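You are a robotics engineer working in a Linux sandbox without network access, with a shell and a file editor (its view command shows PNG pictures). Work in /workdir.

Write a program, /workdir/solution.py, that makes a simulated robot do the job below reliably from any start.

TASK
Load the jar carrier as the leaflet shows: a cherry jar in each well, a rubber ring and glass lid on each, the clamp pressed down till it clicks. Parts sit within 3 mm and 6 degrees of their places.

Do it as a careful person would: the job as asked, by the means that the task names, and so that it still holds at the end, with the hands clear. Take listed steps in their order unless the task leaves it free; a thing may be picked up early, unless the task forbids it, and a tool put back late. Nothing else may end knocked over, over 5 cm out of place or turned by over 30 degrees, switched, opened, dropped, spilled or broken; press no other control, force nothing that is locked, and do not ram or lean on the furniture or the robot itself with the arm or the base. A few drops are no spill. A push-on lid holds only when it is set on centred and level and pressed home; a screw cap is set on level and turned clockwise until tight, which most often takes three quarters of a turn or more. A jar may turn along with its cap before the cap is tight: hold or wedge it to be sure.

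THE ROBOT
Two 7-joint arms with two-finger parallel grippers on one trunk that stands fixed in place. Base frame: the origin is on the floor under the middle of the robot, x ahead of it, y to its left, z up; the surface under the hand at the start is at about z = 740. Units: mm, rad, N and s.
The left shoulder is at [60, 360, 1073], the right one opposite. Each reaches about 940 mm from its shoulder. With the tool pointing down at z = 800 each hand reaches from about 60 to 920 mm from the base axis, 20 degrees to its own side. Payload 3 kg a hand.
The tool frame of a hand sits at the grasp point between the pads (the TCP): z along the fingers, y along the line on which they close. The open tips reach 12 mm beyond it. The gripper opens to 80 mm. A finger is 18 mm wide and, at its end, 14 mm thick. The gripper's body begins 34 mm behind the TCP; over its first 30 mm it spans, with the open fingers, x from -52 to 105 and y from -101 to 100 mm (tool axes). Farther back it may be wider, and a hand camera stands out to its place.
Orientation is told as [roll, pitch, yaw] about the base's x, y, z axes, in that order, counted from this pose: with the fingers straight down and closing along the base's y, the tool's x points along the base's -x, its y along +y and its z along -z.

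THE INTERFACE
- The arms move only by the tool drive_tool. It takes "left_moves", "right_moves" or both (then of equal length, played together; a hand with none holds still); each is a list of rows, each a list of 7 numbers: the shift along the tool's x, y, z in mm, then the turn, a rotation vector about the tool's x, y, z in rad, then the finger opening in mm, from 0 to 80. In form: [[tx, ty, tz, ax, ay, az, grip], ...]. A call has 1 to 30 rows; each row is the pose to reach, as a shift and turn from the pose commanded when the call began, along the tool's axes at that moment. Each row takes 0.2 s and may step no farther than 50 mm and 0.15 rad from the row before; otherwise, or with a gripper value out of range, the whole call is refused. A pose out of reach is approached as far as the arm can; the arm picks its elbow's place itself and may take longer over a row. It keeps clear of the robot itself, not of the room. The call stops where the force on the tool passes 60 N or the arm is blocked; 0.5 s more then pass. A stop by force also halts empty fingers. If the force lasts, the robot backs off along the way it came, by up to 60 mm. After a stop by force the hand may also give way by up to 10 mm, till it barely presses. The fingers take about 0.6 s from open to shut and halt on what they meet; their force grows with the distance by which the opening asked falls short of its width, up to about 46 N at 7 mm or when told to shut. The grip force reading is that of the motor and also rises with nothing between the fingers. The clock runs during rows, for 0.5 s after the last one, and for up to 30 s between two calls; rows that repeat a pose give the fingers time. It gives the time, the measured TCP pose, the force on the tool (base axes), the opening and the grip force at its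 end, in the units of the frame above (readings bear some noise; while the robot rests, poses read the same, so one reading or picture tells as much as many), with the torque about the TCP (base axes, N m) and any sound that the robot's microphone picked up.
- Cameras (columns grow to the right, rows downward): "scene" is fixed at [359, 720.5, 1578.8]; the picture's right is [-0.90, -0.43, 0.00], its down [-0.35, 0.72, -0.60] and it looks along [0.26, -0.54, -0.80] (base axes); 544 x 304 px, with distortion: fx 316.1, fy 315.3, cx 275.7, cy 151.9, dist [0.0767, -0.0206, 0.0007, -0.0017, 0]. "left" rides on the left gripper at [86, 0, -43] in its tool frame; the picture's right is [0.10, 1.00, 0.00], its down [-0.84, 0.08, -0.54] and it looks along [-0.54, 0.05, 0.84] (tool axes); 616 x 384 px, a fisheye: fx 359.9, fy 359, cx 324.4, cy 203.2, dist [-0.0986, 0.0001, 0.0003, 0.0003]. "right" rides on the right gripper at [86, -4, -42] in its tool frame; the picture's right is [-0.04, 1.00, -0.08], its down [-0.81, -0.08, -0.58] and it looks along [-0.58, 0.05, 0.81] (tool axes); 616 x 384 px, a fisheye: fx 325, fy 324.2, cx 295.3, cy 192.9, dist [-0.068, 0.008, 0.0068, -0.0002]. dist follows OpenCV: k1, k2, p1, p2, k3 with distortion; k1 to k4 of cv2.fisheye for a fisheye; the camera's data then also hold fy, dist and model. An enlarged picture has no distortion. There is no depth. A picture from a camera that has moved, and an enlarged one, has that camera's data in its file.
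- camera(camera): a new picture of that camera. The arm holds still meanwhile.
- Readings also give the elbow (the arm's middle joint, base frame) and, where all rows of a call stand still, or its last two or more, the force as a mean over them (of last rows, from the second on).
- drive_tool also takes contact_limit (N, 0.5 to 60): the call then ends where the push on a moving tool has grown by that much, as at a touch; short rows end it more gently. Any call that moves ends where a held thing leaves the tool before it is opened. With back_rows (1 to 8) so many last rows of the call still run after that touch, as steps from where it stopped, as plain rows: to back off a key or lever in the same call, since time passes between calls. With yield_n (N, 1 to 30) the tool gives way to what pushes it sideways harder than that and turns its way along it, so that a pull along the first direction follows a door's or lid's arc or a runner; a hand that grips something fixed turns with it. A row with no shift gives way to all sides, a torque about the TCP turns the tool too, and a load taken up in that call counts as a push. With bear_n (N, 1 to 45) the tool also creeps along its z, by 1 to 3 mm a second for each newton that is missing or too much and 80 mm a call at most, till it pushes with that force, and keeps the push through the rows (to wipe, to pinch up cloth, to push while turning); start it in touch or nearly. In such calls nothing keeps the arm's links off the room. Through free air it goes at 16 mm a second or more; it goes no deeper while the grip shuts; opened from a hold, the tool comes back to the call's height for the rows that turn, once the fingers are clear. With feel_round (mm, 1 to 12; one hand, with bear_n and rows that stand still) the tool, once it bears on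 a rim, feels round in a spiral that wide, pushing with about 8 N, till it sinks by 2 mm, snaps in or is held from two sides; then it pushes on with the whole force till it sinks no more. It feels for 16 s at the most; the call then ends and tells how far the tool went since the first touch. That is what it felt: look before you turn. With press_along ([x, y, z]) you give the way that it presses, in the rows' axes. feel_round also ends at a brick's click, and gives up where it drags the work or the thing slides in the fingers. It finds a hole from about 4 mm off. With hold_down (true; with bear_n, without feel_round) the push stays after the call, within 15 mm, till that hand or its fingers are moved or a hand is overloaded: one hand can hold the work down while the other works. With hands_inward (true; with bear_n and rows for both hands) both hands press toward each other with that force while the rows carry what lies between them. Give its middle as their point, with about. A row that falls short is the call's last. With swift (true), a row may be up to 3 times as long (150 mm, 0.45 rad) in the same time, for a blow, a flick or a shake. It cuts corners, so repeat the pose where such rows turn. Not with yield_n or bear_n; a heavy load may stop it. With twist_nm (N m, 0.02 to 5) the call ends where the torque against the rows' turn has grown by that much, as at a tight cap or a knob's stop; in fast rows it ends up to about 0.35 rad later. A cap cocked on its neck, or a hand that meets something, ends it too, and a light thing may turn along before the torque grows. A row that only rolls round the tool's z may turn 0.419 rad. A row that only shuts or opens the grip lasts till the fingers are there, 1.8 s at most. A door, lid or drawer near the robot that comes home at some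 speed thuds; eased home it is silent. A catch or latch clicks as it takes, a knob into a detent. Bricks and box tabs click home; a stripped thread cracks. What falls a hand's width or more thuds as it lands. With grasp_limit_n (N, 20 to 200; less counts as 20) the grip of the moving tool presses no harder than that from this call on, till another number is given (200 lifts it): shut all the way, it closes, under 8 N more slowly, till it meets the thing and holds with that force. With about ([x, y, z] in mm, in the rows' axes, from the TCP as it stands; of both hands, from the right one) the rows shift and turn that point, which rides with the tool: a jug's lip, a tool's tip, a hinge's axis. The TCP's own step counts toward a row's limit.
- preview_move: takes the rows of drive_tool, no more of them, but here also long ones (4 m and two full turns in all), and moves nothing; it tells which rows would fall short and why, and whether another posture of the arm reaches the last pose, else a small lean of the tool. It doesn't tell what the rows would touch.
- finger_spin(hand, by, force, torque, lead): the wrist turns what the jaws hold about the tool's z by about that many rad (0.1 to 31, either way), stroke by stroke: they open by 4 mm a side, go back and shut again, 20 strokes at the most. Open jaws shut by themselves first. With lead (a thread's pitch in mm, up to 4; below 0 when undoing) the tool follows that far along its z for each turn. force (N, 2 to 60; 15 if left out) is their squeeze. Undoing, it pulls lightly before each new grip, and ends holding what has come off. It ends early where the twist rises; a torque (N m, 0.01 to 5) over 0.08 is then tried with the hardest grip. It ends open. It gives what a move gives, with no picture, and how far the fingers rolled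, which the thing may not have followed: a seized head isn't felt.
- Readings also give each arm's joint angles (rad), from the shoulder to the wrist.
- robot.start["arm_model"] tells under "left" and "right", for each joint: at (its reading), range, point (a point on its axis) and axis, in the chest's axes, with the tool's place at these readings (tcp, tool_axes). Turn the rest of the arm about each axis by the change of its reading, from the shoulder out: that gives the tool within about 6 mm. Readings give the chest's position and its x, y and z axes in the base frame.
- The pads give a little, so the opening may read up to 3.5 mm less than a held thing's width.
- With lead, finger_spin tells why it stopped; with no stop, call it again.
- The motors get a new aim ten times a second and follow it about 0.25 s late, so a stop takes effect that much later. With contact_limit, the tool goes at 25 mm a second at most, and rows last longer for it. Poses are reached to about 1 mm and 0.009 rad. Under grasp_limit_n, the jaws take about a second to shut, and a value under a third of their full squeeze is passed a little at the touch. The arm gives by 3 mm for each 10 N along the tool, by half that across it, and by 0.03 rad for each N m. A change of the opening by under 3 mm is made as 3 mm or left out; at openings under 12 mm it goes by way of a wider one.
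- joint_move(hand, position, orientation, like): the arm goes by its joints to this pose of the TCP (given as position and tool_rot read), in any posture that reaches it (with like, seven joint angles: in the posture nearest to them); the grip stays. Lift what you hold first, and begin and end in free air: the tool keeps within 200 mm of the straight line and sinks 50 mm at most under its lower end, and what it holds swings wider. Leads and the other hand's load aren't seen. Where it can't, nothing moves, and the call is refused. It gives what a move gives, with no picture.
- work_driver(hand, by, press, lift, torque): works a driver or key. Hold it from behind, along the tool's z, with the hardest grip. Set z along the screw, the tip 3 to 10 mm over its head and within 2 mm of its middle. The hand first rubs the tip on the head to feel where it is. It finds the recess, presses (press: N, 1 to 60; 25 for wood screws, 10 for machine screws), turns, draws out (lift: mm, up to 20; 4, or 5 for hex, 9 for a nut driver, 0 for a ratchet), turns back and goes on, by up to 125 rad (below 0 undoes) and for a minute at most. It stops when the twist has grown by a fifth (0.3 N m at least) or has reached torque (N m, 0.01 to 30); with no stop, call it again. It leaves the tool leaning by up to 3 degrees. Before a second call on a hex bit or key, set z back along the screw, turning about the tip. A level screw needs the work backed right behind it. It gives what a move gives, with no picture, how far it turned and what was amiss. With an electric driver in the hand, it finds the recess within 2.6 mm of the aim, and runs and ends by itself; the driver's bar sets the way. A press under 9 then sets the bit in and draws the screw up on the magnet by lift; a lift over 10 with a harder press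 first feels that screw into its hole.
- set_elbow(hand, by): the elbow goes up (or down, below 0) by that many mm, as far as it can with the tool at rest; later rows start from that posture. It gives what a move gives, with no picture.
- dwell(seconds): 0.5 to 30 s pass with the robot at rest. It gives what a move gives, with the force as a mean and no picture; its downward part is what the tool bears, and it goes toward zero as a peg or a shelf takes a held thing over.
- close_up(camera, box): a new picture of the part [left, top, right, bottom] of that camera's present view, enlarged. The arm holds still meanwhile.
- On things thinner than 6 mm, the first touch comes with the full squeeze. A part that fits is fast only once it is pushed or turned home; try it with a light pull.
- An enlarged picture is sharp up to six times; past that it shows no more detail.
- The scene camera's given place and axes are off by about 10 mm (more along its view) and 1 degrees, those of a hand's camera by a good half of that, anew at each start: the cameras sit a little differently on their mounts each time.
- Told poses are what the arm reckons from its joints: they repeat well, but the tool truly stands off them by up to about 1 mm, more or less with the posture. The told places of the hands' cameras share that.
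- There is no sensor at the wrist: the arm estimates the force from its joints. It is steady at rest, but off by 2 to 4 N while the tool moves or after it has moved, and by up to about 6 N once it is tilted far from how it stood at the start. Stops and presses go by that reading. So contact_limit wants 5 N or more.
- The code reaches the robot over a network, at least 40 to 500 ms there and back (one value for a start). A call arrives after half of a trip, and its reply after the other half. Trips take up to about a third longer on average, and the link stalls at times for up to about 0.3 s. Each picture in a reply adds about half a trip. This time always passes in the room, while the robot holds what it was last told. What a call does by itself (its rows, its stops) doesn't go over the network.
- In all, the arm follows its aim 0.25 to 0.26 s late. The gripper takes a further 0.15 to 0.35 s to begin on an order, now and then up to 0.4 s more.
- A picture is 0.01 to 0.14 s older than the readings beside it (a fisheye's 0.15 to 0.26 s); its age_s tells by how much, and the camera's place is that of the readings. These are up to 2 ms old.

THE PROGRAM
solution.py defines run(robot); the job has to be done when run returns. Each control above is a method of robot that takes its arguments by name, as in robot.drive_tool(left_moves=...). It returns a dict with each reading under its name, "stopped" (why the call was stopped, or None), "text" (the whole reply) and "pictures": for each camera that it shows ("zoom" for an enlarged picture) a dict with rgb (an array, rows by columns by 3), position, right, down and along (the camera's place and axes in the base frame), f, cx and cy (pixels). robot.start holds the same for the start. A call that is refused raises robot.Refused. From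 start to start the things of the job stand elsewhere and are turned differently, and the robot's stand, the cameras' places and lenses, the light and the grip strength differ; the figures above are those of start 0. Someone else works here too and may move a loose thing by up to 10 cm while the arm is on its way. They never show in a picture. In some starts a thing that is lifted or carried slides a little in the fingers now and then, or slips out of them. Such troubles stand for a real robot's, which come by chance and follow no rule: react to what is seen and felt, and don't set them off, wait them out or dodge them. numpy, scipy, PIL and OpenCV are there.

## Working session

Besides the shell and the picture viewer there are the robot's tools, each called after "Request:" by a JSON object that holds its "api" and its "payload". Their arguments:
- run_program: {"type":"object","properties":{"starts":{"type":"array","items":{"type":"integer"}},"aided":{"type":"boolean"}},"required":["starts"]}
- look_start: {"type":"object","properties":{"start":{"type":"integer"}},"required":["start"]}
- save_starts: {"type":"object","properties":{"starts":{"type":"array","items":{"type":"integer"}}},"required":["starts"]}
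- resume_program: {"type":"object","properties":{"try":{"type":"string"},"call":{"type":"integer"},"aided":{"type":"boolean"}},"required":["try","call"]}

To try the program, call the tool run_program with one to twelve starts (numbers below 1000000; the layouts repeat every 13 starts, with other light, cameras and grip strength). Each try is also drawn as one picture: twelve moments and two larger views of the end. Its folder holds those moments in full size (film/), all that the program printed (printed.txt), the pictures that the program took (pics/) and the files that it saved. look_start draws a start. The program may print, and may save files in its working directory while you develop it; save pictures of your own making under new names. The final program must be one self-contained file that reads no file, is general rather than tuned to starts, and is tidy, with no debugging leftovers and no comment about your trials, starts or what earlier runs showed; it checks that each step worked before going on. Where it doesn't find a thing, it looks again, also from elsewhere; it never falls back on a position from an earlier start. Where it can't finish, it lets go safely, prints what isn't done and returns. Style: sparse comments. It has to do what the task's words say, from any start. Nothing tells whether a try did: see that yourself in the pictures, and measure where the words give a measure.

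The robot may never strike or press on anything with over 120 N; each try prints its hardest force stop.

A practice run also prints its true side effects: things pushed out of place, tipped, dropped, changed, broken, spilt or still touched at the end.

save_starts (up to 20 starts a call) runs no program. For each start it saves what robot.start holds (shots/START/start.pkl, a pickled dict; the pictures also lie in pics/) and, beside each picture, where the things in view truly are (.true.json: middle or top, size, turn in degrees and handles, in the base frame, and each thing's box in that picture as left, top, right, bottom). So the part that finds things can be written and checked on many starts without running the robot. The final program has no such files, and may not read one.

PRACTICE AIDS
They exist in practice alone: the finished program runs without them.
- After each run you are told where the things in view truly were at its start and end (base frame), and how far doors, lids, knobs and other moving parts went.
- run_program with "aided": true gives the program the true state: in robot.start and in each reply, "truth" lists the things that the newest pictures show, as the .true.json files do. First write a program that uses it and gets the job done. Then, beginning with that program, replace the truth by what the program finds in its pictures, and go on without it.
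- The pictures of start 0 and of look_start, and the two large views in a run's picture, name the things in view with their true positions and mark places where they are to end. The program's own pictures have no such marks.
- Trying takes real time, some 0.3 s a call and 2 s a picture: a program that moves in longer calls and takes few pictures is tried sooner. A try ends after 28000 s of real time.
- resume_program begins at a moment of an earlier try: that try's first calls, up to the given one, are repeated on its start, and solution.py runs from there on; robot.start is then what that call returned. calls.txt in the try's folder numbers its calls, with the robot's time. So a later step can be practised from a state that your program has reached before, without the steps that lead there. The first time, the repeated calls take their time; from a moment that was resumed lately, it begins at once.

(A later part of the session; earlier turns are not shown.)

```bash
cd /workdir; sed -n 420,820p dev/main.py
```

```text
        return np.arctan2(y, x)

    def angles(self, pose):
        """Roll, pitch and yaw, the yaw unwrapped about the middle of the wrist's range, and that middle."""
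        roll, pitch, yaw = Rotation.from_matrix(pose.R * [-1, 1, -1]).as_euler("xyz")
        easy = self.bearing(pose) - self.sign * np.pi / 4
        return np.array([roll, pitch, easy + wrap(yaw - easy)]), easy

    def wrist(self, tool):
        z = tool.R[:, 2]
        inward = np.cross(z, np.cross(self.shoulder - tool.p, z))
        return tool.p - 207 * z + 88 * inward / np.linalg.norm(inward)

    def reach(self, tool):
        """How far the wrist is from the shoulder, straight and over the ground."""
        wrist = self.wrist(tool)
        return np.linalg.norm(wrist - self.shoulder), gap(wrist, self.shoulder)

    def strain(self, tool):
        """A cost that grows toward the limits of the arm and is infinite beyond them."""
        stretch, radius = self.reach(tool)
        if stretch > 719 or radius < 205:
            return np.inf
        angles, easy = self.angles(tool)
        twist = abs(angles[2] - easy)
        return np.inf if twist > 2.65 else max(0, stretch - 690, 225 - radius) / 2 + max(0, twist - 2) * 10

    def aloft(self, pose):
        """An easy pose high above the table, in the same direction."""
        return Pose(self.shoulder * FLAT + 520 * unit(self.bearing(pose)) + ALOFT * UP, tool_axes())

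    def resting(self):
        return self.pose.near(self.rest, 10, 0.1)

    def twisted(self):
        return abs(self.reply[self.side + "_joint angles"][2]) > 1.3

    def load(self):
        """The held part's points in the tool's frame."""
        return self.hold.grip.inverse()(self.hold.kind.body * self.hold.scale)

    def room(self, tool, points, boxes):
        """The distance of the points from each of these boxes of the tool, and from the forearm."""
        low, high = np.transpose(boxes, (1, 0, 2))[:, :, None]
        local = tool.inverse()(points[gap(points, tool.p) < 150 + 250 * tool.tilt()])
        hand = np.linalg.norm(np.maximum(np.maximum(low - local, local - high), 0), axis=2).min(1, initial=99)
        wrist = self.wrist(tool)
        back = (self.shoulder - wrist) / np.linalg.norm(self.shoulder - wrist)
        inner = np.cross(back, tool.R[:, 2])
        inner *= self.sign / np.linalg.norm(inner)
        balls = wrist + np.array([a * back + b * inner for a in (0, 50, 100, 150) for b in (0, 40, 78)])
        high_points = points[points[:, 2] > wrist[2] - 130]
        return np.append(hand, np.linalg.norm(high_points - balls[:, None], axis=2).min(initial=199) - 54)

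    def route(self, start, goal, step):
        """Poses along the straight way, bent where that would leave the arm's range."""
        (a, _), (b, _) = self.angles(start), self.angles(goal)
        count = int(max(np.linalg.norm(goal.p - start.p) / step, np.abs(b - a).sum() / 0.14)) + 1
        stretches, radii = zip(self.reach(start), self.reach(goal))
        poses = []
        for share in np.arange(1, count + 1) / count:
            pose = Pose(start.p + share * (goal.p - start.p), tool_axes(*(a + share * (b - a))))
            stretch, radius = self.reach(pose)
            outward = max(min(250, *radii) - radius, 0) - max(stretch - max(700, *stretches), 0)
            poses.append(pose.shifted(outward * unit(self.bearing(pose))))
        return poses

    def call(self, control, **arguments):
        try:
            reply = control(**arguments)
        except self.robot.Refused as refusal:
            raise Setback(f"a call for the {self.side} arm was refused: {refusal}") from None
        for sound in re.findall("snap|click|pop", reply["text"].partition("heard")[2]):
            self.clicked = sound != "pop"
        return reply

    def command(self, control, goal, **arguments):
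        """Calls a control that is to end at the goal, and checks that a held part is still there."""
        self.read(self.call(control, **arguments))
        halted = self.reply["stopped"] or "out of reach" in self.reply["text"]
        self.aim = self.pose if halted else goal
        if self.hold and abs(self.width - self.hold.kind.width * self.hold.scale) > 3.8:
            self.release()
            raise Setback(f"the {self.released.kind.name} is not in the fingers")
        return not self.reply["stopped"] and (not halted or self.pose.near(goal, 3, 0.03))

    def drive(self, poses, **limits):
        """Runs through the poses and tells whether the last one was reached."""
        for first in range(0, len(poses), 30):
            batch = poses[first:first + 30]
            steps = [self.aim.inverse() @ pose for pose in batch]
            rows = [np.r_[step.p, step.rotvec(), self.opening].tolist() for step in steps]
            if not self.command(self.robot.drive_tool, batch[-1], **{self.side + "_moves": rows}, **limits):
                return False
        return True

    def follow(self, poses):
        if not self.drive(poses + poses[-1:]) or not self.pose.near(poses[-1], 8, 0.05):
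            self.aim = self.pose
            raise Setback(f"the {self.side} arm did not get there")

    def move(self, goal):
        self.follow(self.route(self.aim, goal, 30))

    def swing(self, goal):
        """Moves by the joints into the posture with the elbow up."""
        base = -self.sign * self.bearing(goal)
        if not self.command(self.robot.joint_move, goal, hand=self.side, position=goal.p.tolist(),
                            orientation=[0, 0, 0], like=[base, 0, 0, 2.2, 0, 1.0, base]):
            raise Setback(f"the {self.side} arm did not swing round")

    def raise_elbow(self):
        elbow, wrist = self.reply[self.side + "_elbow"] - self.shoulder, self.wrist(self.pose) - self.shoulder
        if abs(np.cross(wrist, elbow)[2]) > 70 * gap(wrist, 0):
            self.command(self.robot.set_elbow, self.aim, hand=self.side, by=300)

    def lower(self, goal, step, force=8, beyond=0):
        """Goes to the goal, or beyond it, till a touch, making up for the arm's lag; gives the height left."""
        foot = self.hold.grip.inverse().p if self.hold else TIP * UP
        end = goal.shifted(self.aim(foot) - self.pose(foot)).raised(-beyond)
        self.drive(self.route(self.aim, end, step), contact_limit=force)
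        return self.pose.p[2] - goal.p[2]

    def feel_round(self, goal):
        """Feels for the hole under a held part; gives the height left."""
        self.drive([self.aim] * 2, bear_n=8, feel_round=4)
        self.aim = self.pose
        return self.pose.p[2] - goal.p[2]

    def release(self):
        if self.hold:
            self.released, self.hold = Part(self.hold.kind, self.pose @ self.hold.grip.inverse()), None

    def open(self, opening):
        self.release()
        self.opening = float(min(opening, 80))
        self.drive([self.aim] * 2)

    def shut(self, hold):
        self.opening = 0.0
        self.drive([self.aim] * 4, grasp_limit_n=20 if hold.kind is RING else 200)
        self.hold = hold

    def look(self, centre=None, radius=0.0):
        """The whole picture, or an enlarged one round a point, with the fingers blanked out."""
        if centre is None:
            picture = self.call(self.robot.camera, camera=self.side)["pictures"][self.side]
        else:
            camera, size = self.pose @ self.mount, np.array(np.shape(self.lens["rgb"])[1::-1])
            middle = np.clip(project(self.lens, camera, centre), 20, size - 20)
            half = self.lens["f"] * radius / np.linalg.norm(centre - camera.p)
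            box = np.clip([middle - half, middle + half], 0, size).astype(int).ravel().tolist()
            picture = self.call(self.robot.close_up, camera=self.side, box=box)["pictures"]["zoom"]
        view = View(self, picture)
        return view.without(view.tool(corners(box + [[-2], [2]])) for box in finger_boxes(self.width))


# The job

Way = namedtuple("Way", "cost arm grip spin")
LEANS = (0.0, 0.15, 0.25, 0.35, 0.5, 0.65, 0.8)


def cheapest(ways):
    return min(ways, key=lambda way: way.cost, default=Way(np.inf, None, None, 0.0))


class Job:
    def __init__(self, robot):
        self.arms = [Arm(robot, "right", (380, -440), (-30, -360)),
                     Arm(robot, "left", (340, 570), (280, 600))]
        self.table, self.scale = 740.0, 1.0
        self.carrier = self.leaflet = self.ground = self.clutter = None
        self.loose, self.loaded, self.on_table, self.failed, self.missed = [], [], [], [], []
        self.surveys, self.calibrated = 0, False

    # What stands where

    def seat(self, kind, well):
        return self.carrier @ Pose(((0 if well is None else WELLS[well]) + kind.seat * UP) * self.scale)

    def wanted(self, kind):
        return (1 if kind is CLAMP else 4) - sum(done is kind for done, _ in self.loaded)

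    def body(self, kind, pose):
        return pose(kind.body * self.scale)

    def loaded_bodies(self):
        return [self.body(kind, self.seat(kind, well)) for kind, well in self.loaded]

    def grounded(self, pose):
        return Pose(pose.p * FLAT + self.table * UP).spun(pose.yaw())

    def astray(self, part):
        """Whether a loose part lies on the carrier."""
        return gap(part.pose.p, self.carrier.p) < (CARRIER.radius + part.kind.radius - 13) * self.scale

    def obstacles(self, *but):
        if self.carrier is None:
            return np.empty((0, 3))
        return np.vstack([self.body(CARRIER, self.carrier), self.leaflet(LEAFLET), *self.loaded_bodies()]
                         + [self.body(part.kind, part.pose) for part in self.loose if part not in but])

    def survey(self):
        """Pictures of the whole table, from other places each time."""
        ahead, yaw = ((0, 0.0), (70, 0.3), (-40, -0.3))[self.surveys % 3]
        self.surveys += 1
        views = []
        for arm in self.arms:
            inner, outer = arm.lookouts
            for x, y, pitch in ((400, inner, 0.25), (560, inner, 0), (560, outer, 0), (400, outer, 0.25)):
                self.travel(arm, Pose((x + ahead, y, 1120), tool_axes(0, pitch, yaw)))
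                views.append(arm.look())
        return views

    def take_stock(self, views):
        ground = grid((660, 180, self.table), 480, 780)
        if not self.calibrated:
            place = next(sightings(views, CARRIER, ground, self.scale), None)
            if place is None:
                raise Setback("the carrier is not in sight")
            self.carrier, self.loose = Pose(place), []
        self.leaflet = find_leaflet(views, ground, self.carrier.p)
        clutter = roughness(views, ground)
        views = [view.without([self.leaflet(LEAFLET), *self.loaded_bodies()]) for view in views]
        self.loose = [part for part in self.loose if self.astray(part)]
        for kind in (JAR, CLAMP, RING, LID):
            places = (p for p in sightings(views, kind, ground, self.scale) if self.unclaimed(p))
            count = self.wanted(kind) + sum(part.kind is kind for part in self.missed)
            for place in itertools.islice(places, count):
                self.loose.append(Part(kind, Pose(place)))
        for part in self.loose + [Part(CARRIER, self.carrier)]:
            clutter[gap(ground, part.pose.p) < part.kind.radius * self.scale + 12] = 0
            self.on_table.append(part.pose.p[:2])
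        self.ground, self.clutter = ground, cv2.GaussianBlur(clutter, (0, 0), 3)

    def unclaimed(self, place):
        back, side, _ = self.leaflet.inverse()(place)
        return (back < -15 or abs(side) > 230) and all(gap(place, part.pose.p) > 40 for part in self.loose)

    # Planning

    def other(self, arm):
        return next(other for other in self.arms if other is not arm)

    @contextlib.contextmanager
    def trying(self, arm, tool):
        """Makes later plans avoid a tool pose at which a step went wrong."""
        try:
            yield
        except Setback:
            self.failed.append((arm, tool))
            raise

    def grips(self, kind, lean):
        height = kind.tips * self.scale + TIP * np.cos(lean) + 8 * np.sin(lean)
        return [Pose((0, side * RING_WALL * self.scale, height), tool_axes(pitch=lean))
                for side in ((-1, 1) if kind is RING else (0,))]

    def cost(self, arm, tool, opening, points):
        other, strain = self.other(arm), arm.strain(tool)
        if strain == np.inf or min(gap(tool.p, other.rest.p), gap(tool.p, other.shoulder)) < 330:
            return np.inf
        room = arm.room(tool, points, HAND + finger_boxes(opening))
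        room = np.append(room, tool(HAND_CORNERS)[:, 2].min() - self.table)
        if room.min() < 1:
            return np.inf
        cost = strain + np.sum(np.maximum(15 - room, 0) ** 2) / 15
        if tool.p[2] < self.table + 45:
            cells = (tool(np.outer([-1, 1], [0, opening / 2 + 14, 0])) - self.ground[0, 0]) / CELL
            rows, cols = np.clip(cells[:, :2], 0, np.array(self.clutter.shape) - 1).astype(int).T
            cost += 40 * self.clutter[rows, cols].sum()
        return cost + 40 * sum(who is arm and tool.near(pose, 30, 0.6) for who, pose in self.failed)

    def way(self, arm, place, grip, opening, points, square=False, extra=0.0):
        """The best turn of a grip about the place of a part; square allows quarter turns only."""
        ways = []
        for spin in np.arange(0, 2 * np.pi, QUARTER if square else QUARTER / 6):
            tool = place.spun(spin) @ grip
            cost = self.cost(arm, tool, opening, points)
            if cost < np.inf:
                swing = abs(arm.angles(tool)[0][2] - arm.angles(arm.aim)[0][2])
                ways.append(Way(extra + cost + 2 * np.sqrt(swing), arm, grip, spin))
        return cheapest(ways)

    def opening(self, kind, play):
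        return kind.width * self.scale + play

    def seat_ways(self, kind, well):
        """The arms and grips that can seat a part, with the tool as upright as may be."""
        seat, ways = self.seat(kind, well), []
        points = self.obstacles(*(part for part in self.loose if part.kind is kind and self.astray(part)))
        for lean in LEANS:
            extra = lean * (200 if kind in (RING, CLAMP) else 60)
            if extra < cheapest(ways).cost + 25:
                ways += [self.way(arm, seat, grip, self.opening(kind, 10), points, kind.fourfold, extra)
                         for arm in self.arms for grip in self.grips(kind, lean)]
        return [way for way in ways if way.cost < cheapest(ways).cost + 25]

    def direct_way(self, part, seat_ways):
        points = self.obstacles(part)
        picks = [self.way(way.arm, self.footing(part), way.grip, self.opening(part.kind, 16), points,
                          part.kind.fourfold) for way in seat_ways]
        return cheapest(pick._replace(cost=pick.cost + way.cost - cheapest(seat_ways).cost)
                        for pick, way in zip(picks, seat_ways))

    def any_way(self, place, grips, opening, points):
        """The best way to a place with either arm; grips gives the grips for a lean."""
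        ways = []
        for lean in LEANS:
            extra = 25 + 40 * lean
            if extra < cheapest(ways).cost:
                ways += [self.way(arm, place, grip, opening, points, extra=extra)
                         for arm in self.arms for grip in grips(lean)]
        return cheapest(ways)

    def pick_way(self, part, seat_ways):
        """The best way to pick a part up, and whether that hold can seat it."""
        way = direct = self.direct_way(part, seat_ways)
        if direct.cost > 25:
            way = cheapest([direct, self.any_way(self.footing(part), lambda lean: self.grips(part.kind, lean),
                                                 self.opening(part.kind, 16), self.obstacles(part))])
        return way, way is direct

    @staticmethod
    def footing(part):
        """A ring levels itself between the pads; other parts are gripped as they lean."""
        return Pose(part.pose.p) if part.kind is RING else part.pose

    def free_places(self, kind, near):
        """Bare spots of the table, best first."""
        radius = kind.radius * self.scale
        size = int((radius + 20) / CELL) * 2 + 1
        disc = cv2.getStructuringElement(cv2.MORPH_ELLIPSE, (size, size))
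        clutter = cv2.filter2D(self.clutter, -1, disc / disc.sum())[::6, ::6].ravel()
        places = self.ground[::6, ::6].reshape(-1, 3)
        inside = Delaunay(self.on_table, qhull_options="QJ").find_simplex(places[:, :2]) >= 0
        places, clutter = places[inside], clutter[inside]
        points = self.obstacles()
        room = np.array([gap(points, place).min() - radius for place in places])
        score = 300 * clutter + np.maximum(40 - room, 0) + gap(places, near) / 30
        return [Pose(places[i]) for i in np.argsort(score) if room[i] > 8]

    # Moving

    def park(self, arm):
        if not arm.resting():
            self.rise(arm)
            arm.swing(arm.rest)

    def rise(self, arm):
        if arm.pose.p[2] < ALOFT - 70:
            self.cross(arm, arm.aloft(arm.pose))

    def travel(self, arm, goal):
        self.park(self.other(arm))
        if arm.resting() or arm.twisted() and not arm.hold:
            self.rise(arm)
            arm.swing(arm.aloft(goal))
        self.cross(arm, goal)

    def cross(self, arm, goal):
        """Up, over and down; a held part stays as low as the things on its way allow."""
        points, boxes = self.obstacles(), HAND + finger_boxes(arm.width)
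        if arm.hold:
            boxes = boxes + [(arm.load().min(0), arm.load().max(0) + SLIDE * UP)]
        poses, levels = [arm.aim] + arm.route(arm.aim, goal, 26), []
        for pose in poses:
            level = self.table + 40 + arm.hold.grip.p[2] if arm.hold else max(self.table + 110, pose.p[2])
            while level < self.table + 340 and arm.room(pose.levelled(level), points, boxes).min() < 12:
                level += 10
            levels.append(level)
        levels[0], levels[-1] = max(levels[0], arm.aim.p[2]), max(levels[-1], goal.p[2])
        rows = np.arange(len(poses))
        levels = np.max(levels - 25 * np.maximum(np.abs(rows - rows[:, None]) - 1, 0), 1)
        path = [pose.levelled(level) for pose, level in zip(poses, levels)]
        arm.follow(arm.route(arm.aim, path[0], 30) + path + path[-1:] + arm.route(path[-1], goal, 30))
        arm.raise_elbow()

    # Getting the bearings

    def touch_table(self, arm):
        grip, points = Pose(TIP * UP, tool_axes()), self.obstacles()
        for place in self.free_places(LID, arm.shoulder + (480, -150 * arm.sign, 0)):
            way = self.way(arm, place, grip, 24, points)
            if way.cost < 10:
                tool = place.spun(way.spin) @ grip
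                arm.open(24)
                self.travel(arm, tool.raised(100))
                if arm.lower(tool.raised(22), 5) < 3 and arm.lower(tool.raised(-25), 1.6, 6) > 3:
                    height = arm.pose.p[2] - TIP
                    arm.move(tool.raised(100))
                    return height
                self.failed.append((arm, tool))
                break
        raise Setback("the table was not felt")

    def calibrate(self, arm):
        """Finds the camera's true mount from views all round one part; gives the parts' scale."""
        points, plans = self.obstacles(), []
        for part in self.loose:
```

```bash
cd /workdir; sed -n 820,1210p dev/main.py
```

```text
        for part in self.loose:
            top = self.grounded(part.pose).raised(part.kind.look.height)
            tools = [top.spun(arm.bearing(top) + arm.sign * spin) @ Pose(offset, tool_axes()) for spin, offset in
                     ((0, (-60, 120, 260)), (0, (-60, -120, 260)), (1.4, (-10, 0, 120)), (0, (-10, 0, 120)),
                      (-1.4, (-30, 0, 120)), (-2.9, (-10, 0, 120)))]
            cost = sum(self.cost(arm, tool, 80, points) for tool in tools) + abs(gap(top.p, arm.shoulder) - 550) / 20
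            plans.append((cost + {RING: 0, LID: 20, JAR: 30, CLAMP: 30}[part.kind], part, top, tools))
        for cost, part, top, tools in sorted(plans, key=lambda plan: plan[0])[:4]:
            if cost == np.inf:
                break
            found = self.circle_part(arm, part.kind, top, tools)
            if found.quality > 0.55 and found.pose.tilt() < 0.025:
                return found.scale
            arm.mount = arm.told_mount
        raise Setback(f"the {arm.side} camera could not be calibrated")

    def circle_part(self, arm, kind, top, tools):
        guess, views, seeds = self.grounded(top), [], []
        arm.open(80)
        for tool in tools:
            self.travel(arm, tool)
            views.append(arm.look(top.p, kind.radius + 35))
            found = best(search(views[-1], kind, guess, self.scale, (-12, 0, 12), depth=5))
            if found.quality < 0.5:
                return found
            seeds.append(found.pose)
        spread = (20, 20, 0, 0.05, 0.05, kind.fourfold, 0.05, 4, 4, 8, 0.008, 0.008, 0.008)
        return fit(views, kind.edges, self.grounded(seeds[0]), self.scale, spread, (12, 2.5, 1.2, 0.8), seeds)

    def check_carrier(self):
        for _ in range(2):
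            points = self.obstacles()
            way = cheapest(self.way(arm, self.carrier, Pose((-back, 0, 210), tool_axes()), 80, points, extra=back)
                           for arm in self.arms for back in (40, 130))
            if way.cost == np.inf:
                raise Setback("the carrier is out of reach")
            tool = self.carrier.spun(way.spin) @ way.grip
            self.travel(way.arm, tool)
            view = way.arm.look(self.carrier.p, 130).without(self.loaded_bodies())
            found = best(search(view, CARRIER, self.carrier, self.scale))
            if found.quality > 0.5:
                spin = wrap(found.pose.yaw() - self.carrier.yaw(), QUARTER)
                self.carrier = self.grounded(Pose(found.pose.p, self.carrier.R).spun(spin))
                return
            self.failed.append((way.arm, tool))
            guesses = map(self.carrier.shifted, grid(0, 110, 110)[::6, ::6].reshape(-1, 3))
            found = best(fits(way.arm.look(), plate_edges, guesses, self.scale, (10, 10, 1.2), WIDE))
            if found.quality > 0.3:
                self.carrier = self.grounded(found.pose)
        raise Setback("the carrier is not where it was")

    def draw_carrier(self, shift):
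        """Slides the carrier over the table by its post."""
        post = self.carrier.raised(95 * self.scale)
        way = self.any_way(post, lambda lean: self.grips(CLAMP, lean), 45, self.obstacles())
        if way.cost == np.inf:
            raise Setback("no hand can get at the carrier")
        arm, tool = way.arm, post.spun(way.spin) @ way.grip
        arm.open(45)
        self.travel(arm, tool.raised(50))
        if arm.lower(tool, 4) < 4:
            arm.open(0)
            arm.drive(arm.route(arm.aim, arm.aim.shifted(shift), 4), contact_limit=25)
            arm.open(45)
        arm.move(arm.aim.raised(50))
        self.carrier = self.carrier.shifted((arm.pose.p - tool.p) * FLAT)

    def get_bearings(self):
        views = self.survey()
        self.take_stock(views)
        heights = [self.touch_table(arm) for arm in reversed(self.arms)]
        self.table = np.mean([height for height in heights if height < min(heights) + 3])
        scales = []
        for arm in self.arms:
            scales.append(self.calibrate(arm))
            self.scale = np.mean(scales)
        self.take_stock(views)
        self.check_carrier()
        self.calibrated = True

    # Handling one part

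    def inspect(self, arm, part):
        kind, guess = part.kind, self.grounded(part.pose)
        if self.astray(part):
            heights = np.arange(0, part.pose.p[2] - self.table + 8, 8)
            view = arm.look(guess.p + (heights.mean() + kind.look.height) * UP, kind.radius + 55)
            taken = [self.seat(kind, well) for done, well in self.loaded if done is kind]
            found = best(found for found in search(view, kind, guess, self.scale, heights, 4, 0.15, 3)
                         if not any(seat.near(found.pose, 12, 9) for seat in taken))
        else:
            view = arm.look(guess.p + kind.look.height * UP, kind.radius + 28)
            found = best(search(view, kind, guess, self.scale))
            if found.quality < 0.8:
                propped = best(search(view, kind, guess, self.scale, (3, 8, 14), 4, 0.15))
                found = propped if propped.quality > found.quality + 0.15 else found
        if found.quality < 0.6:
            self.loose.remove(part)
            self.missed.append(part)
            raise Setback(f"the {kind.name} is not where it was")
        flat = found.pose.tilt() < 0.04 and found.pose.p[2] < self.table + 3.5
        part.pose = self.grounded(found.pose) if flat else found.pose

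    def approach(self, part, seat_ways):
        """Brings a hand over the part and measures it; gives the way to pick it up."""
        way, direct = self.pick_way(part, seat_ways)
        for attempt in range(4):
            if way.cost == np.inf:
                raise Setback(f"no hand can get at the {part.kind.name}")
            arm, tool = way.arm, self.footing(part).spun(way.spin) @ way.grip
            hover = tool.raised(100 if part.kind is CLAMP else 70)
            if attempt and arm.pose.near(hover, 20, 0.3):
                break
            with self.trying(arm, tool):
                arm.open(self.opening(part.kind, 16))
                self.travel(arm, hover)
                self.inspect(arm, part)
            if attempt < 3:
                way, direct = self.pick_way(part, seat_ways)
        return way, direct

    def pick(self, part, way):
        kind, arm, grip = part.kind, way.arm, way.grip
        footing = self.footing(part).spun(way.spin)
        tool, tips = footing @ grip, kind.tips * self.scale
        if kind is RING:
            tool = tool.raised((footing.p - tool.p) * FLAT @ part.pose.R[:, 2])
        with self.trying(arm, tool):
            if arm.lower(tool.shifted((kind.height * self.scale - tips + 6) * footing.R[:, 2]), 5) > 4:
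                raise Setback(f"something is in the way above the {kind.name}")
            if kind is JAR:
                left = arm.lower(tool, 3)
            else:
                clearance = tips if kind is LID else 1
                left = arm.lower(tool.raised(-clearance), 1, 6, beyond=6)
                arm.move(arm.aim.raised(clearance if left > -3.5 else -left))
            if left > 3.5:
                raise Setback(f"the fingers did not get round the {kind.name}")
        self.loose.remove(part)
        arm.shut(Hold(kind, grip, self.scale))
        arm.move(arm.aim.raised(15))

    def check_hold(self, arm):
        """Measures how the part sits in the fingers; tells whether it could."""
        kind, grip, scale = arm.hold
        if kind is RING and arm.pose.tilt() < 0.1:
            return True  # upright pads centre a ring by its wall
        guess = arm.pose @ grip.inverse()
        view = arm.look(guess(kind.look.height * scale * UP), min(kind.radius + 14, 60))
        if kind is RING:
            found = fit([view], kind.edges, guess, scale, (2, 0.3, 2, 0.1, 0.1), NEAR)
            if found.quality > 0.7:
                arm.hold = Hold(kind, Pose(found.pose.p, guess.R).inverse() @ view.tool, scale)
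            return True
        for shifts, tilts in (([0], [0]), ((-8, -4, 0, 4, 8), (-0.2, -0.1, 0, 0.1, 0.2))):
            guesses = [guess.nudged(np.array([shift, 0, -slide, 0, tilt, 0]))
                       for slide in np.arange(-3, SLIDE + 4, 3) for shift in shifts for tilt in tilts]
            found = best(fits(view, kind.edges, guesses, scale, (2, 0.7, 1.5, 0.01, 0.03, 0.05 * kind.fourfold)))
            if found.quality > (0.4 if kind is CLAMP else 0.7):
                arm.hold = Hold(kind, found.pose.inverse() @ view.tool, scale)
                return True
        return False

    def set_down(self, arm, seat_ways=None):
        """Sets the held part on a bare spot, from which one of the seat ways can take it on."""
        kind, points = arm.hold.kind, self.obstacles()
        for place in self.free_places(kind, arm.pose.p):
            way = self.way(arm, place, arm.hold.grip, self.opening(kind, 12), points)
            part = Part(kind, place.spun(way.spin))
            if way.cost < 15 and (not seat_ways or self.direct_way(part, seat_ways).cost < 8):
                break
        else:
            raise Setback(f"there is no room to set the {kind.name} down")
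        with self.trying(arm, part.pose @ arm.hold.grip):
            self.travel(arm, part.pose.raised(40) @ arm.hold.grip)
            sure = self.check_hold(arm)
            left = arm.lower(part.pose @ arm.hold.grip, 2, 6, beyond=8)
            if left > 5 and sure and self.check_hold(arm) and arm.pose.p[2] - arm.hold.grip.p[2] > self.table + 6:
                raise Setback("the spot is not free")
        arm.open(self.opening(kind, 12))
        self.loose.append(part)
        arm.move(arm.aim.raised(70))
        return part

    def check_seat(self, arm, kind, well):
        seat, hidden = self.seat(kind, well), [arm.pose(arm.load() * 1.03)]
        if kind in (RING, LID):
            guess, shape = self.seat(JAR, well), jar_edges if kind is RING else ringed_jar_edges
            view, spin = arm.look(seat.p, 45), 0
        else:
            guess, shape = self.carrier, carrier_edges
            view, spin = arm.look(self.grounded(seat).p, 85 if kind is JAR else 115), 0.02
            hidden += self.loaded_bodies() + [self.carrier(POST * self.scale)]
        found = fit([view.without(hidden)], shape, guess, self.scale, (3, 3, 1.2, 0, 0, spin), NEAR)
        if found.quality < (0.25 if kind is LID else 0.4):
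            raise Setback(f"the seat of the {kind.name} is not where it was")
        if guess is self.carrier:
            self.carrier = self.grounded(found.pose)
        return found.pose @ guess.inverse() @ seat

    def insert(self, arm, tool, seat, feel):
        """Lowers the held part into its seat and lets go; tells whether it went in."""
        kind = arm.hold.kind
        rise, slack = (kind.entry - kind.seat) * self.scale, 15 if kind is CLAMP else 3.2
        arm.clicked = False
        if arm.lower(tool.raised(rise + 6), 5) > 4:
            return False
        if kind is RING:
            self.drop_ring(arm, tool.raised(rise), seat)
            return True
        left = arm.lower(tool, 2 if kind is CLAMP else 1.3, 7, beyond=6)
        if left > slack and (not feel or arm.feel_round(tool) > slack):
            return False
        if kind is CLAMP and not self.press(arm):
            return False
        arm.open(self.opening(kind, 10))
        return True

    def press(self, arm):
        """Presses harder each time, easing off in between, till the clamp clicks."""
        start = arm.aim
        for force in (20, 30, 40, 48, 54):
            depth = 8 + 0.65 * force
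            arm.lower(arm.pose, max(1, depth / 29), force, beyond=depth)
            arm.move(start.levelled(arm.pose.p[2]))
            if arm.clicked:
                break
        return arm.clicked

    def drop_ring(self, arm, tool, seat):
        """The inner finger stops on the jar's rim, and after letting go wipes the ring off that rim."""
        outward = (tool.p - seat.p) * FLAT / gap(tool.p, seat.p)
        arm.lower(tool, 1, 5, beyond=8)
        arm.move(arm.aim.shifted(0.7 * UP + outward))
        arm.open(16)
        arm.follow([arm.aim.shifted(distance * outward) for distance in (3, 3, 6)])

    def put(self, arm, well):
        """Seats the held part; gives the seat as this arm's camera sees it."""
        kind = arm.hold.kind
        seat, rise = self.seat(kind, well), (kind.entry - kind.seat) * self.scale
        way = self.way(arm, seat, arm.hold.grip, self.opening(kind, 10), self.obstacles(), kind.fourfold)
        if way.cost == np.inf:
            raise Setback(f"the seat of the {kind.name} is blocked")
        with self.trying(arm, seat.spun(way.spin) @ arm.hold.grip):
            for attempt in range(4):
                self.travel(arm, seat.spun(way.spin).raised(rise + 35) @ arm.hold.grip)
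                if not self.check_hold(arm):
                    raise Setback(f"the {kind.name} sits badly in the fingers")
                seat = self.check_seat(arm, kind, well)
                if self.insert(arm, seat.spun(way.spin) @ arm.hold.grip, seat, feel=attempt > 0):
                    arm.move(arm.aim.raised(90 if kind is CLAMP else 65))
                    return seat
            raise Setback(f"the {kind.name} did not go home")

    def check_seated(self, arm, kind, seat):
        """Where the part at the seat is, or None if it is not seen there."""
        view = arm.look(seat.p + kind.look.height * UP, kind.radius + 18)
        guesses = [seat.shifted((x, y, 5)) for x in (-4, 0, 4) for y in (-4, 0, 4)] + [seat, seat.raised(12)]
        found = fit([view], kind.edges, seat, self.scale, (2, 2, 1.2, 0.02, 0.02, 0.05 * kind.fourfold), NEAR)
        if found.quality < 0.8:
            found = best([found] + fits(view, kind.edges, guesses, self.scale, (4, 4, 3, 0.15, 0.15)))
        return found.pose if found.quality > 0.45 else None

    @staticmethod
    def sits(pose, seat):
        return pose is not None and gap(pose.p, seat.p) < 5 and abs(pose.p[2] - seat.p[2]) < 3.5 and pose.tilt() < 0.07

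    def reseat_ring(self, ring, seat, sweep):
        """Circles the shut fingertips inside the ring, just above the rim that it is caught on."""
        rim = seat.raised((RING.entry - RING.seat) * self.scale)
        way = self.any_way(rim, lambda lean: [Pose(grip.p * UP, grip.R) for grip in self.grips(RING, lean)[:1]],
                           0, self.obstacles() - 10 * UP)
        if way.cost == np.inf:
            raise Setback("no hand can get at the ring")
        arm, middle = way.arm, rim.spun(way.spin) @ way.grip
        middle = middle.shifted((rim.p - middle(TIP * UP)) * FLAT)
        start = middle.shifted(np.clip(ring.p - seat.p, -25, 25) * FLAT / 2)
        arm.open(0)
        self.travel(arm, start.raised(20))
        if arm.lower(start, 1.5, 5) < 1.5:
            circuit = [middle.shifted(middle.R @ (u * (sweep, sweep - 2, 0)) * FLAT)
                       for u in unit(np.linspace(0, 2.5 * np.pi, 25))]
            lag = arm.aim.p - arm.pose.p
            arm.drive([pose.shifted(lag) for pose in (middle, *circuit, middle)], contact_limit=8)
        arm.move(arm.aim.raised(65))
        return self.check_seated(arm, RING, seat)

    # The whole job

    def choose(self, kind, seat_ways):
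        def order(part):
            misses = sum(gap(part.pose.p, missed.pose.p) < 20 for missed in self.missed)
            return misses, gap(part.pose.p, self.carrier.p)

        parts = sorted((part for part in self.loose if part.kind is kind), key=order)
        for part in parts:
            if self.pick_way(part, seat_ways)[0].cost < np.inf:
                return part
        raise Setback(f"no hand can get at a {kind.name}" if parts else f"no {kind.name} is in sight")

    def settle(self, part, seat):
        """Tells whether a part sits in its seat, after easing a ring that is nearly there into it."""
        for sweep in (10, 11.5, 13):
            if part.kind is RING and not self.sits(part.pose, seat) and seat.near(Pose(part.pose.p, seat.R), 25, 1):
                part.pose = self.reseat_ring(part.pose, seat, sweep) or part.pose
        return any(arm.clicked for arm in self.arms) if part.kind is CLAMP else self.sits(part.pose, seat)

    def load(self, kind, well):
        seat_ways = self.seat_ways(kind, well)
        if not seat_ways:
            self.draw_carrier(-45 * self.leaflet.R[:, 0])
            raise Setback(f"no hand could reach the seat of the {kind.name}")
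        part = self.choose(kind, seat_ways)
        for _ in range(4):
            way, direct = self.approach(part, seat_ways)
            if self.settle(part, self.seat(kind, well)):
                break
            self.pick(part, way)
            if not direct:
                part = self.set_down(way.arm, seat_ways)
                continue
            seat = self.put(way.arm, well)
            part = Part(kind, self.check_seated(way.arm, kind, seat) or seat.raised(30))
            way.arm.released = None
            self.loose.append(part)
            if self.settle(part, seat):
                break
        else:
            raise Setback(f"the {kind.name} does not stay in its seat")
        self.loose.remove(part)
        self.loaded.append((kind, well))

    def let_go(self):
        """Backs the hands away from the work, sets down what they hold and parks them."""
        for arm in sorted(self.arms, key=Arm.resting):
            if arm.released and self.astray(arm.released):
                self.loose.append(arm.released)
            arm.released = None
            if arm.pose.p[2] < self.table + 200 and not arm.hold:
                arm.open(max(arm.width + 6, 16))
                arm.drive(arm.route(arm.aim, arm.aim.raised(70), 15))
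            arm.raise_elbow()
            if arm.hold:
                self.set_down(arm)
            self.park(arm)

    def persist(self, step, *args):
        for attempt in range(6):
            try:
                if attempt:
                    self.let_go()
                    if self.calibrated:
                        self.check_carrier()
                        self.take_stock(self.survey())
                return step(*args)
            except Setback as setback:
                print("Setback:", setback)
        raise Setback("too many setbacks")

    def finish(self):
        for attempt in range(4):
            with contextlib.suppress(Setback):
                for arm in self.arms:
                    if arm.hold and attempt > 1:
                        arm.lower(arm.pose.levelled(self.table), 2, 6)
                        arm.open(arm.width + 10)
                return self.let_go()


def run(robot):
    warnings.simplefilter("ignore", RuntimeWarning)
    job = Job(robot)
    try:
        job.persist(job.get_bearings)
        wells = sorted(range(4), key=lambda well: -job.seat(JAR, well).p[0])
        for kind, well in itertools.product((JAR, RING, LID), wells):
            job.persist(job.load, kind, well)
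        job.persist(job.check_carrier)
        job.persist(job.load, CLAMP, None)
        print("The carrier is loaded and the clamp has clicked.")
    except Setback as setback:
        left = [f"{job.wanted(kind)} x {kind.name}" for kind in (JAR, RING, LID, CLAMP) if job.wanted(kind)]
        print(f"Stopped after {setback}. Not loaded: {', '.join(left)}.")
    job.finish()
```

```bash
cd /workdir; ls runs/026_start3012; wc -l runs/026_start3012/calls.txt; ls runs/026_start3012/pics | grep png | tr '\n' ' '; head -5 runs/026_start3012/calls.txt | cut -c1-200
```

```text
calls.txt
film
film.png
pics
printed.txt
solution.py
611 runs/026_start3012/calls.txt
000_left.png 000_right.png 000_scene.png 005_right.png 007_right.png 010_right.png 012_right.png 017_left.png 020_left.png 022_left.png 025_left.png 047_zoom.png 049_zoom.png 052_zoom.png 054_zoom.png 058_zoom.png 060_zoom.png 070_zoom.png 072_zoom.png 075_zoom.png 077_zoom.png 080_zoom.png 083_zoom.png 086_zoom.png 089_zoom.png 097_zoom.png 098_zoom.png 104_zoom.png 107_zoom.png 114_zoom.png 115_zoom.png 121_zoom.png 124_zoom.png 131_zoom.png 132_zoom.png 138_zoom.png 142_zoom.png 148_zoom.png 149_zoom.png 155_zoom.png 159_zoom.png 167_zoom.png 174_zoom.png 178_zoom.png 185_zoom.png 193_zoom.png 196_zoom.png 204_zoom.png 211_zoom.png 219_zoom.png 226_zoom.png 233_zoom.png 249_zoom.png 257_zoom.png 264_zoom.png 268_zoom.png 275_zoom.png 276_zoom.png 281_zoom.png 285_zoom.png 292_zoom.png 293_zoom.png 299_zoom.png 305_zoom.png 314_zoom.png 315_zoom.png 320_zoom.png 328_zoom.png 331_zoom.png 334_zoom.png 342_zoom.png 347_right.png 349_right.png 351_right.png 353_right.png 358_left.png 360_left.png 362_left.png 364_left.png 369_zoom.png 378_zoom.png 379_zoom.png 383_zoom.png 384_zoom.png 389_zoom.png 390_zoom.png 396_zoom.png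 397_zoom.png 402_zoom.png 411_zoom.png 416_right.png 418_right.png 420_right.png 423_right.png 427_left.png 430_left.png 432_left.png 434_left.png 437_zoom.png 444_zoom.png 445_zoom.png 449_zoom.png 450_zoom.png 456_zoom.png 457_zoom.png 462_zoom.png 463_zoom.png 469_zoom.png 477_zoom.png 482_right.png 484_right.png 486_right.png 488_right.png 493_left.png 495_left.png 497_left.png 499_left.png 502_zoom.png 510_zoom.png 511_zoom.png 515_zoom.png 516_zoom.png 522_zoom.png 523_zoom.png 528_zoom.png 529_zoom.png 534_zoom.png 543_zoom.png 548_right.png 550_right.png 552_right.png 554_right.png 558_left.png 560_left.png 562_left.png 564_left.png 568_zoom.png 575_zoom.png 576_zoom.png 580_zoom.png 581_zoom.png 586_zoom.png 587_zoom.png 593_zoom.png 594_zoom.png 599_zoom.png 607_zoom.png 612_right.png 614_right.png 616_right.png 620_right.png 624_left.png 626_left.png 628_left.png 630_left.png 633_zoom.png 640_zoom.png 641_zoom.png 645_zoom.png 646_zoom.png 652_zoom.png 653_zoom.png 658_zoom.png 659_zoom.png 664_zoom.png 1 2.6 s drive_tool
2 4.7 s joint_move
3 9.3 s drive_tool
4 9.5 s camera
5 12.6 s drive_tool
```

```bash
cd /workdir; cat dev/hook.py; cat dev/b.sh; cat dev/off.py; cat dev/ed.py; cat dev/mont.py
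```

```text
# ---- development hook ----
import pickle, time, sys, traceback, builtins
np.set_printoptions(precision=1, suppress=True, linewidth=200)
_N={'ring':'rubber ring','lid':'glass lid','jar':'cherry jar','clamp':'lid clamp','carrier':'jar carrier','plate':'jar carrier'}
class _G: calls=0; truth=[]; fits=[]; where=['-']; depth=0; clock=0; job=None; pics={}; meta={}; log=[]; digest=[]; reply=None
def _log(*a): _G.log.append(' '.join(map(str,a)))
def print(*a): _log('>>>',*a); _G.digest.append('%d '%_G.calls+' '.join(map(str,a))[:90])
class _Robot:
    def __init__(s,r): s._r=r; s.start=r.start; s.Refused=r.Refused
    def __getattr__(s,n):
        f=getattr(s._r,n)
        def g(**k):
            o=f(**k); _G.calls+=1; _G.clock=o.get('clock',_G.clock)
            if o.get('pictures'):
                _G.truth=o.get('truth') or []
                for p in o['pictures'].values(): p['truth']=_G.truth; p['call']=_G.calls
            x=[l for l in o['text'].split('\n') if 'heard' in l or 'reach' in l or 'felt' in l or 'feel' in l]
            if n=='set_elbow': _log('   elbow',_G.calls,k['hand'],_G.reply[k['hand']+'_joint angles'][:3],o[k['hand']+'_joint angles'][:3])
            if 'feel_round' in k: _log('   feel',o['text'].replace('\n',' | ')[-400:])
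            if x or (o['stopped'] and 'contact_limit' not in k): _log('   !',_G.calls,o['stopped'],x)
            if 'left_position' in o: _G.reply=o
            return o
        return g
def _err(name,pose,T,h):
    c=pose(np.array([0,0,h/2]));T=[t for t in T if t['name']==_N[name]]
    if not T: return 'at %s tilt %.1f'%(c,np.degrees(pose.tilt()))
    t=min(T,key=lambda t:np.linalg.norm(t['centre']-c));s='err %s tilt %.1f/%s'%(c-t['centre'],np.degrees(pose.tilt()),t.get('tilt'))
    if name in('clamp','carrier') and 'yaw' in t: s+=' dyaw %.1f'%wrap(np.degrees(pose.yaw())-t['yaw'],90)
    return s
def _keep(v):
    c=v.picture['call']
    if c not in _G.pics: _G.pics[c]=dict(v.picture,rgb=cv2.imencode('.png',np.asarray(v.picture['rgb']))[1])
    return dict(call=c,mask=np.packbits(np.isnan(v.log[...,0])),side=v.arm.side,told=(v.arm.told_mount.p,v.arm.told_mount.R),mount=(v.arm.mount.p,v.arm.mount.R))
_K={k.name:k for k in(JAR,RING,LID,CLAMP,CARRIER)};_K['plate']=CARRIER
def _record(r):
    V,shape,pose,scale,spread,_=_G.meta[id(r)];name=[n for n in _K if n in shape.__name__.split('_')][-1];arm=V[0].arm
    if _G.where[-1]=='check_hold': pose=arm.pose@arm.hold.grip.inverse()
    if _G.where[-1]!='circle_part' or len(V)>1 or r.quality<.7:
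        _log('   fit',V[-1].picture['call'],_G.where[-1],name,'q %.2f'%r.quality,'moved',r.pose.p-pose.p,_err(name,r.pose,V[-1].picture['truth'],_K[name].height*r.scale))
    if _G.where[-1]=='check_hold' and name!='ring' and np.linalg.norm(r.pose.p-pose.p)>4: print('slid',name,r.pose.p-pose.p)
    _G.fits.append(dict(views=[_keep(v) for v in V],name=_K[name].name,shape=shape.__name__,where=_G.where[-1],guess=(pose.p,pose.R),scale=scale,spread=spread,result=(r.pose.p,r.pose.R),q=r.quality,table=_G.job.table,held=arm.hold and arm.hold.kind.name))
_fit,_fits,_best=fit,fits,best
def fit(V,shape,pose,scale,spread,*a,**k):
    r=_fit(V,shape,pose,scale,spread,*a,**k);_G.meta[id(r)]=(V,shape,pose,scale,spread,r)
    if not _G.depth: _record(r)
    return r
def fits(*a,**k):
    _G.depth+=1
    try: return _fits(*a,**k)
    finally: _G.depth-=1
def best(c):
    r=_best(c)
    if id(r) in _G.meta: _record(r)
    return r
def _show(a):
    return a.side if isinstance(a,Arm) else a.name if isinstance(a,Kind) else '%s%s'%(a.kind.name,a.pose.p.round()) if isinstance(a,Part) else '' if isinstance(a,list) else '%.4g'%a if isinstance(a,float) else '%s cost %.0f lean %.0f'%(a.arm.side,a.cost,np.degrees(a.grip.tilt())) if isinstance(a,Way) else ' '.join(map(_show,a)) if isinstance(a,tuple) else '' if isinstance(a,Pose) else str(a)
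def _wrap(n,loud):
    f=getattr(Job,n)
    def g(s,*a,**k):
        _G.job=s;_G.where.append(n)
        if len(_G.where)<4: _G.meta.clear()
        if loud: _log('[%d %.0fs] %s'%(_G.calls,_G.clock,n),_show(a))
        if n=='reseat_ring': print('reseat')
        try: r=f(s,*a,**k)
        finally: _G.where.pop()
        if n=='insert' and not r: print('insert failed')
        if n in('touch_table','calibrate'): _log('   ->',_show(r),*([a[0].mount.p-a[0].told_mount.p] if n=='calibrate' else []))
        if n=='pick': _log('   -> w',a[1].arm.width,'rot',np.degrees(a[1].arm.angles(a[1].arm.pose)[0]))
        if n=='take_stock':
            T=[t for v in a[0] for t in v.picture['truth']];_G.fits.append(dict(views=[_keep(v) for v in a[0]],name='survey',where=n,table=s.table,scale=s.scale))
            C=[t for t in T if t['name']=='jar carrier']
            _log('   stock',' '.join('%s(%d,%d)%s'%(p.kind.name,*p.pose.p[:2],'/%d'%min([gap(p.pose.p,np.array(t['centre'])) for t in T if t['name']==_N[p.kind.name]]+[999]) if T else '') for p in s.loose+[Part(CARRIER,s.carrier)]),'table %.1f scale %.3f'%(s.table,s.scale),C and (C[0]['foot_top_z'][0],C[0]['size'][0]/200))
        return r
    setattr(Job,n,g)
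for _n in('touch_table','calibrate','pick','put','set_down','load','take_stock','press','reseat_ring','stand_up'):
    if hasattr(Job,_n): _wrap(_n,1)
for _n in list(vars(Job)):
    if _n.startswith(('check_','inspect','find_','circle_')): _wrap(_n,0)
_lower=Arm.lower
def _l(s,goal,step,*a,**k):
    r=_lower(s,goal,step,*a,**k)
    if step<5 or s.reply['stopped'] or abs(r)>1.5: _log('   lower',_G.calls,'left %.1f'%r,'xy',(s.pose.p-goal.p)[:2],'z %.1f'%(s.pose.p[2]-_G.job.table),'F',s.reply[s.side+'_wrist_force'],(s.reply['stopped'] or '')[:18])
    return r
Arm.lower=_l
_run=run
def run(robot):
    t=time.process_time();t1=time.time()
    try: _run(_Robot(robot))
    except Exception: _log(traceback.format_exc());print('EXC',traceback.format_exc()[-90:])
    pickle.dump((_G.fits,_G.pics),open('fits.pkl','wb'));_log('cpu %.0f real %.0f'%(time.process_time()-t,time.time()-t1))
    open('log.txt','w').write('\n'.join(_G.log)+'\n');builtins.print('; '.join(_G.digest)[:700])
#!/bin/sh
cd /workdir && cat dev/main.py dev/hook.py $1 > solution.py && python -c "import solution"
import pickle,warnings,types,glob,sys
from main import *
from mont import mont
warnings.simplefilter('ignore');np.set_printoptions(precision=1,suppress=True,linewidth=200)
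N={'ring':'rubber ring','lid':'glass lid','jar':'cherry jar','clamp':'lid clamp','carrier':'jar carrier'}
K={k.name:k for k in(JAR,RING,LID,CLAMP,CARRIER)}
def load(run,keep=lambda f:True):
    for path in sorted(glob.glob(f'/workdir/runs/{run}/fits.pkl')):
        F,P=pickle.load(open(path,'rb'))
        for f in F:
            f['call']=f['views'][-1]['call'];f['run']=path.split('/')[-2]
            if not keep(f): continue
            V=[]
            for d in f['views']:
                pic=dict(P[d['call']]);pic['rgb']=cv2.imdecode(pic['rgb'],1)
                v=View(types.SimpleNamespace(told_mount=Pose(*d['told']),mount=Pose(*d['mount']),side=d['side']),pic)
                v.raw=v.log.copy();v.log[np.unpackbits(d['mask'])[:v.log.size//3].reshape(v.log.shape[:2])>0]=np.nan;V.append(v)
            f['V']=V;f['v']=V[-1];yield f
def truth(v,name,pose):
    T=[t for t in v.picture['truth'] if t['name']==N[name]]
    return min(T,key=lambda t:np.linalg.norm(t['centre']-pose.p-K[name].height/2*UP)) if T else None
def err(v,name,pose,scale):
    t=truth(v,name,pose)
    return pose(K[name].height*scale/2*UP)-t['centre'] if t else np.full(3,np.nan)
def draw(v,shape,pose,scale,txt=''):
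    im=np.ascontiguousarray(v.picture['rgb'][...,::-1]).copy();im[np.isnan(v.log[...,0])]//=2
    e=np.vstack(shape(pose.inverse()(v.camera().p)/scale))
    for u in v.project(pose(e[:,:3]*scale)):
        if abs(u).max()<5000: cv2.circle(im,tuple((u*8).round().astype(int).tolist()),12,(0,255,0),-1,cv2.LINE_AA,3)
    cv2.putText(im,txt,(4,24),0,.8,(255,255,0),2);return im
if __name__=='__main__':
    ims=[]
    for a in sys.argv[3:]:
        run,calls=a.split(':');calls=[int(c) for c in calls.split(',')];seen=set()
        for f in load(run,lambda f:f['call'] in calls and f['name']!='survey'):
            if f['call'] in seen: continue
            seen.add(f['call']);ims.append(draw(f['v'],K[f['name']].edges,Pose(*f['result']),f['scale'],'%s %d %s %.2f'%(f['run'][9:],f['call'],f['where'],f['q'])))
    mont(ims,'/workdir/pics/show.png',int(sys.argv[1]),int(sys.argv[2]))
class Ed:
    def __init__(s,p='/workdir/dev/main.py'): s.p=p;s.s=open(p).read()
    def rep(s,a,b):
        assert s.s.count(a)==1,(s.s.count(a),a)
        s.s=s.s.replace(a,b)
    def between(s,a,b,new):
        assert s.s.count(a)==1,(s.s.count(a),a)
        i=s.s.index(a);j=s.s.index(b,i) if b else len(s.s)
        s.s=s.s[:i]+new+s.s[j:]
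    def save(s): open(s.p,'w').write(s.s)
import sys,cv2,numpy as np
def mont(files,out,cols=3,w=616):
    ims=[cv2.imread(f) if isinstance(f,str) else f for f in files]
    ims=[cv2.resize(i,(w,int(i.shape[0]*w/i.shape[1])),interpolation=cv2.INTER_AREA if w<i.shape[1] else cv2.INTER_CUBIC) for i in ims]
    for i,f in zip(ims,files):
        if isinstance(f,str): cv2.putText(i,'/'.join(f.split('/')[-3::2]),(3,14),0,.45,(255,255,0),1)
    rows=[]
    for k in range(0,len(ims),cols):
        r=ims[k:k+cols];h=max(i.shape[0] for i in r)
        row=np.zeros((h,w*cols,3),np.uint8)
        for j,i in enumerate(r): row[:i.shape[0],j*w:(j+1)*w]=i
        rows.append(row)
    cv2.imwrite(out,np.vstack(rows))
if __name__=='__main__':
    mont(sys.argv[4:],sys.argv[1],int(sys.argv[2]),int(sys.argv[3]))
```

```bash
cd /workdir; P=runs/026_start3012/pics; python dev/mont.py pics/m3012.png 4 400 $P/299_zoom.png $P/305_zoom.png $P/314_zoom.png $P/315_zoom.png $P/320_zoom.png $P/328_zoom.png $P/331_zoom.png $P/334_zoom.png $P/342_zoom.png $P/369_zoom.png $P/378_zoom.png $P/379_zoom.png; sed -n 255,335p runs/026_start3012/calls.txt | awk '{printf "%s:%s ", $1,$4}'
```

```text
255:drive_tool 256:drive_tool 257:drive_tool 258:close_up 259:drive_tool 260:drive_tool 261:joint_move 262:joint_move 263:drive_tool 264:close_up 265:drive_tool 266:drive_tool 267:drive_tool 268:drive_tool 269:drive_tool 270:drive_tool 271:drive_tool 272:close_up 273:close_up 274:drive_tool 275:drive_tool 276:drive_tool 277:drive_tool 278:close_up 279:drive_tool 280:drive_tool 281:drive_tool 282:joint_move 283:joint_move 284:drive_tool 285:close_up 286:drive_tool 287:drive_tool 288:close_up 289:drive_tool 290:drive_tool 291:close_up 292:drive_tool 293:drive_tool 294:drive_tool 295:joint_move 296:joint_move 297:drive_tool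 298:close_up 299:drive_tool 300:joint_move 301:joint_move 302:drive_tool 303:camera 304:drive_tool 305:camera 306:drive_tool 307:camera 308:drive_tool 309:camera 310:joint_move 311:joint_move 312:drive_tool 313:camera 314:drive_tool 315:camera 316:drive_tool 317:camera 318:drive_tool 319:camera 320:drive_tool 321:joint_move 322:joint_move 323:drive_tool 324:close_up 325:drive_tool 326:drive_tool 327:drive_tool 328:drive_tool 329:drive_tool 330:drive_tool 331:drive_tool 332:close_up 333:close_up 334:drive_tool 335:drive_tool 
```

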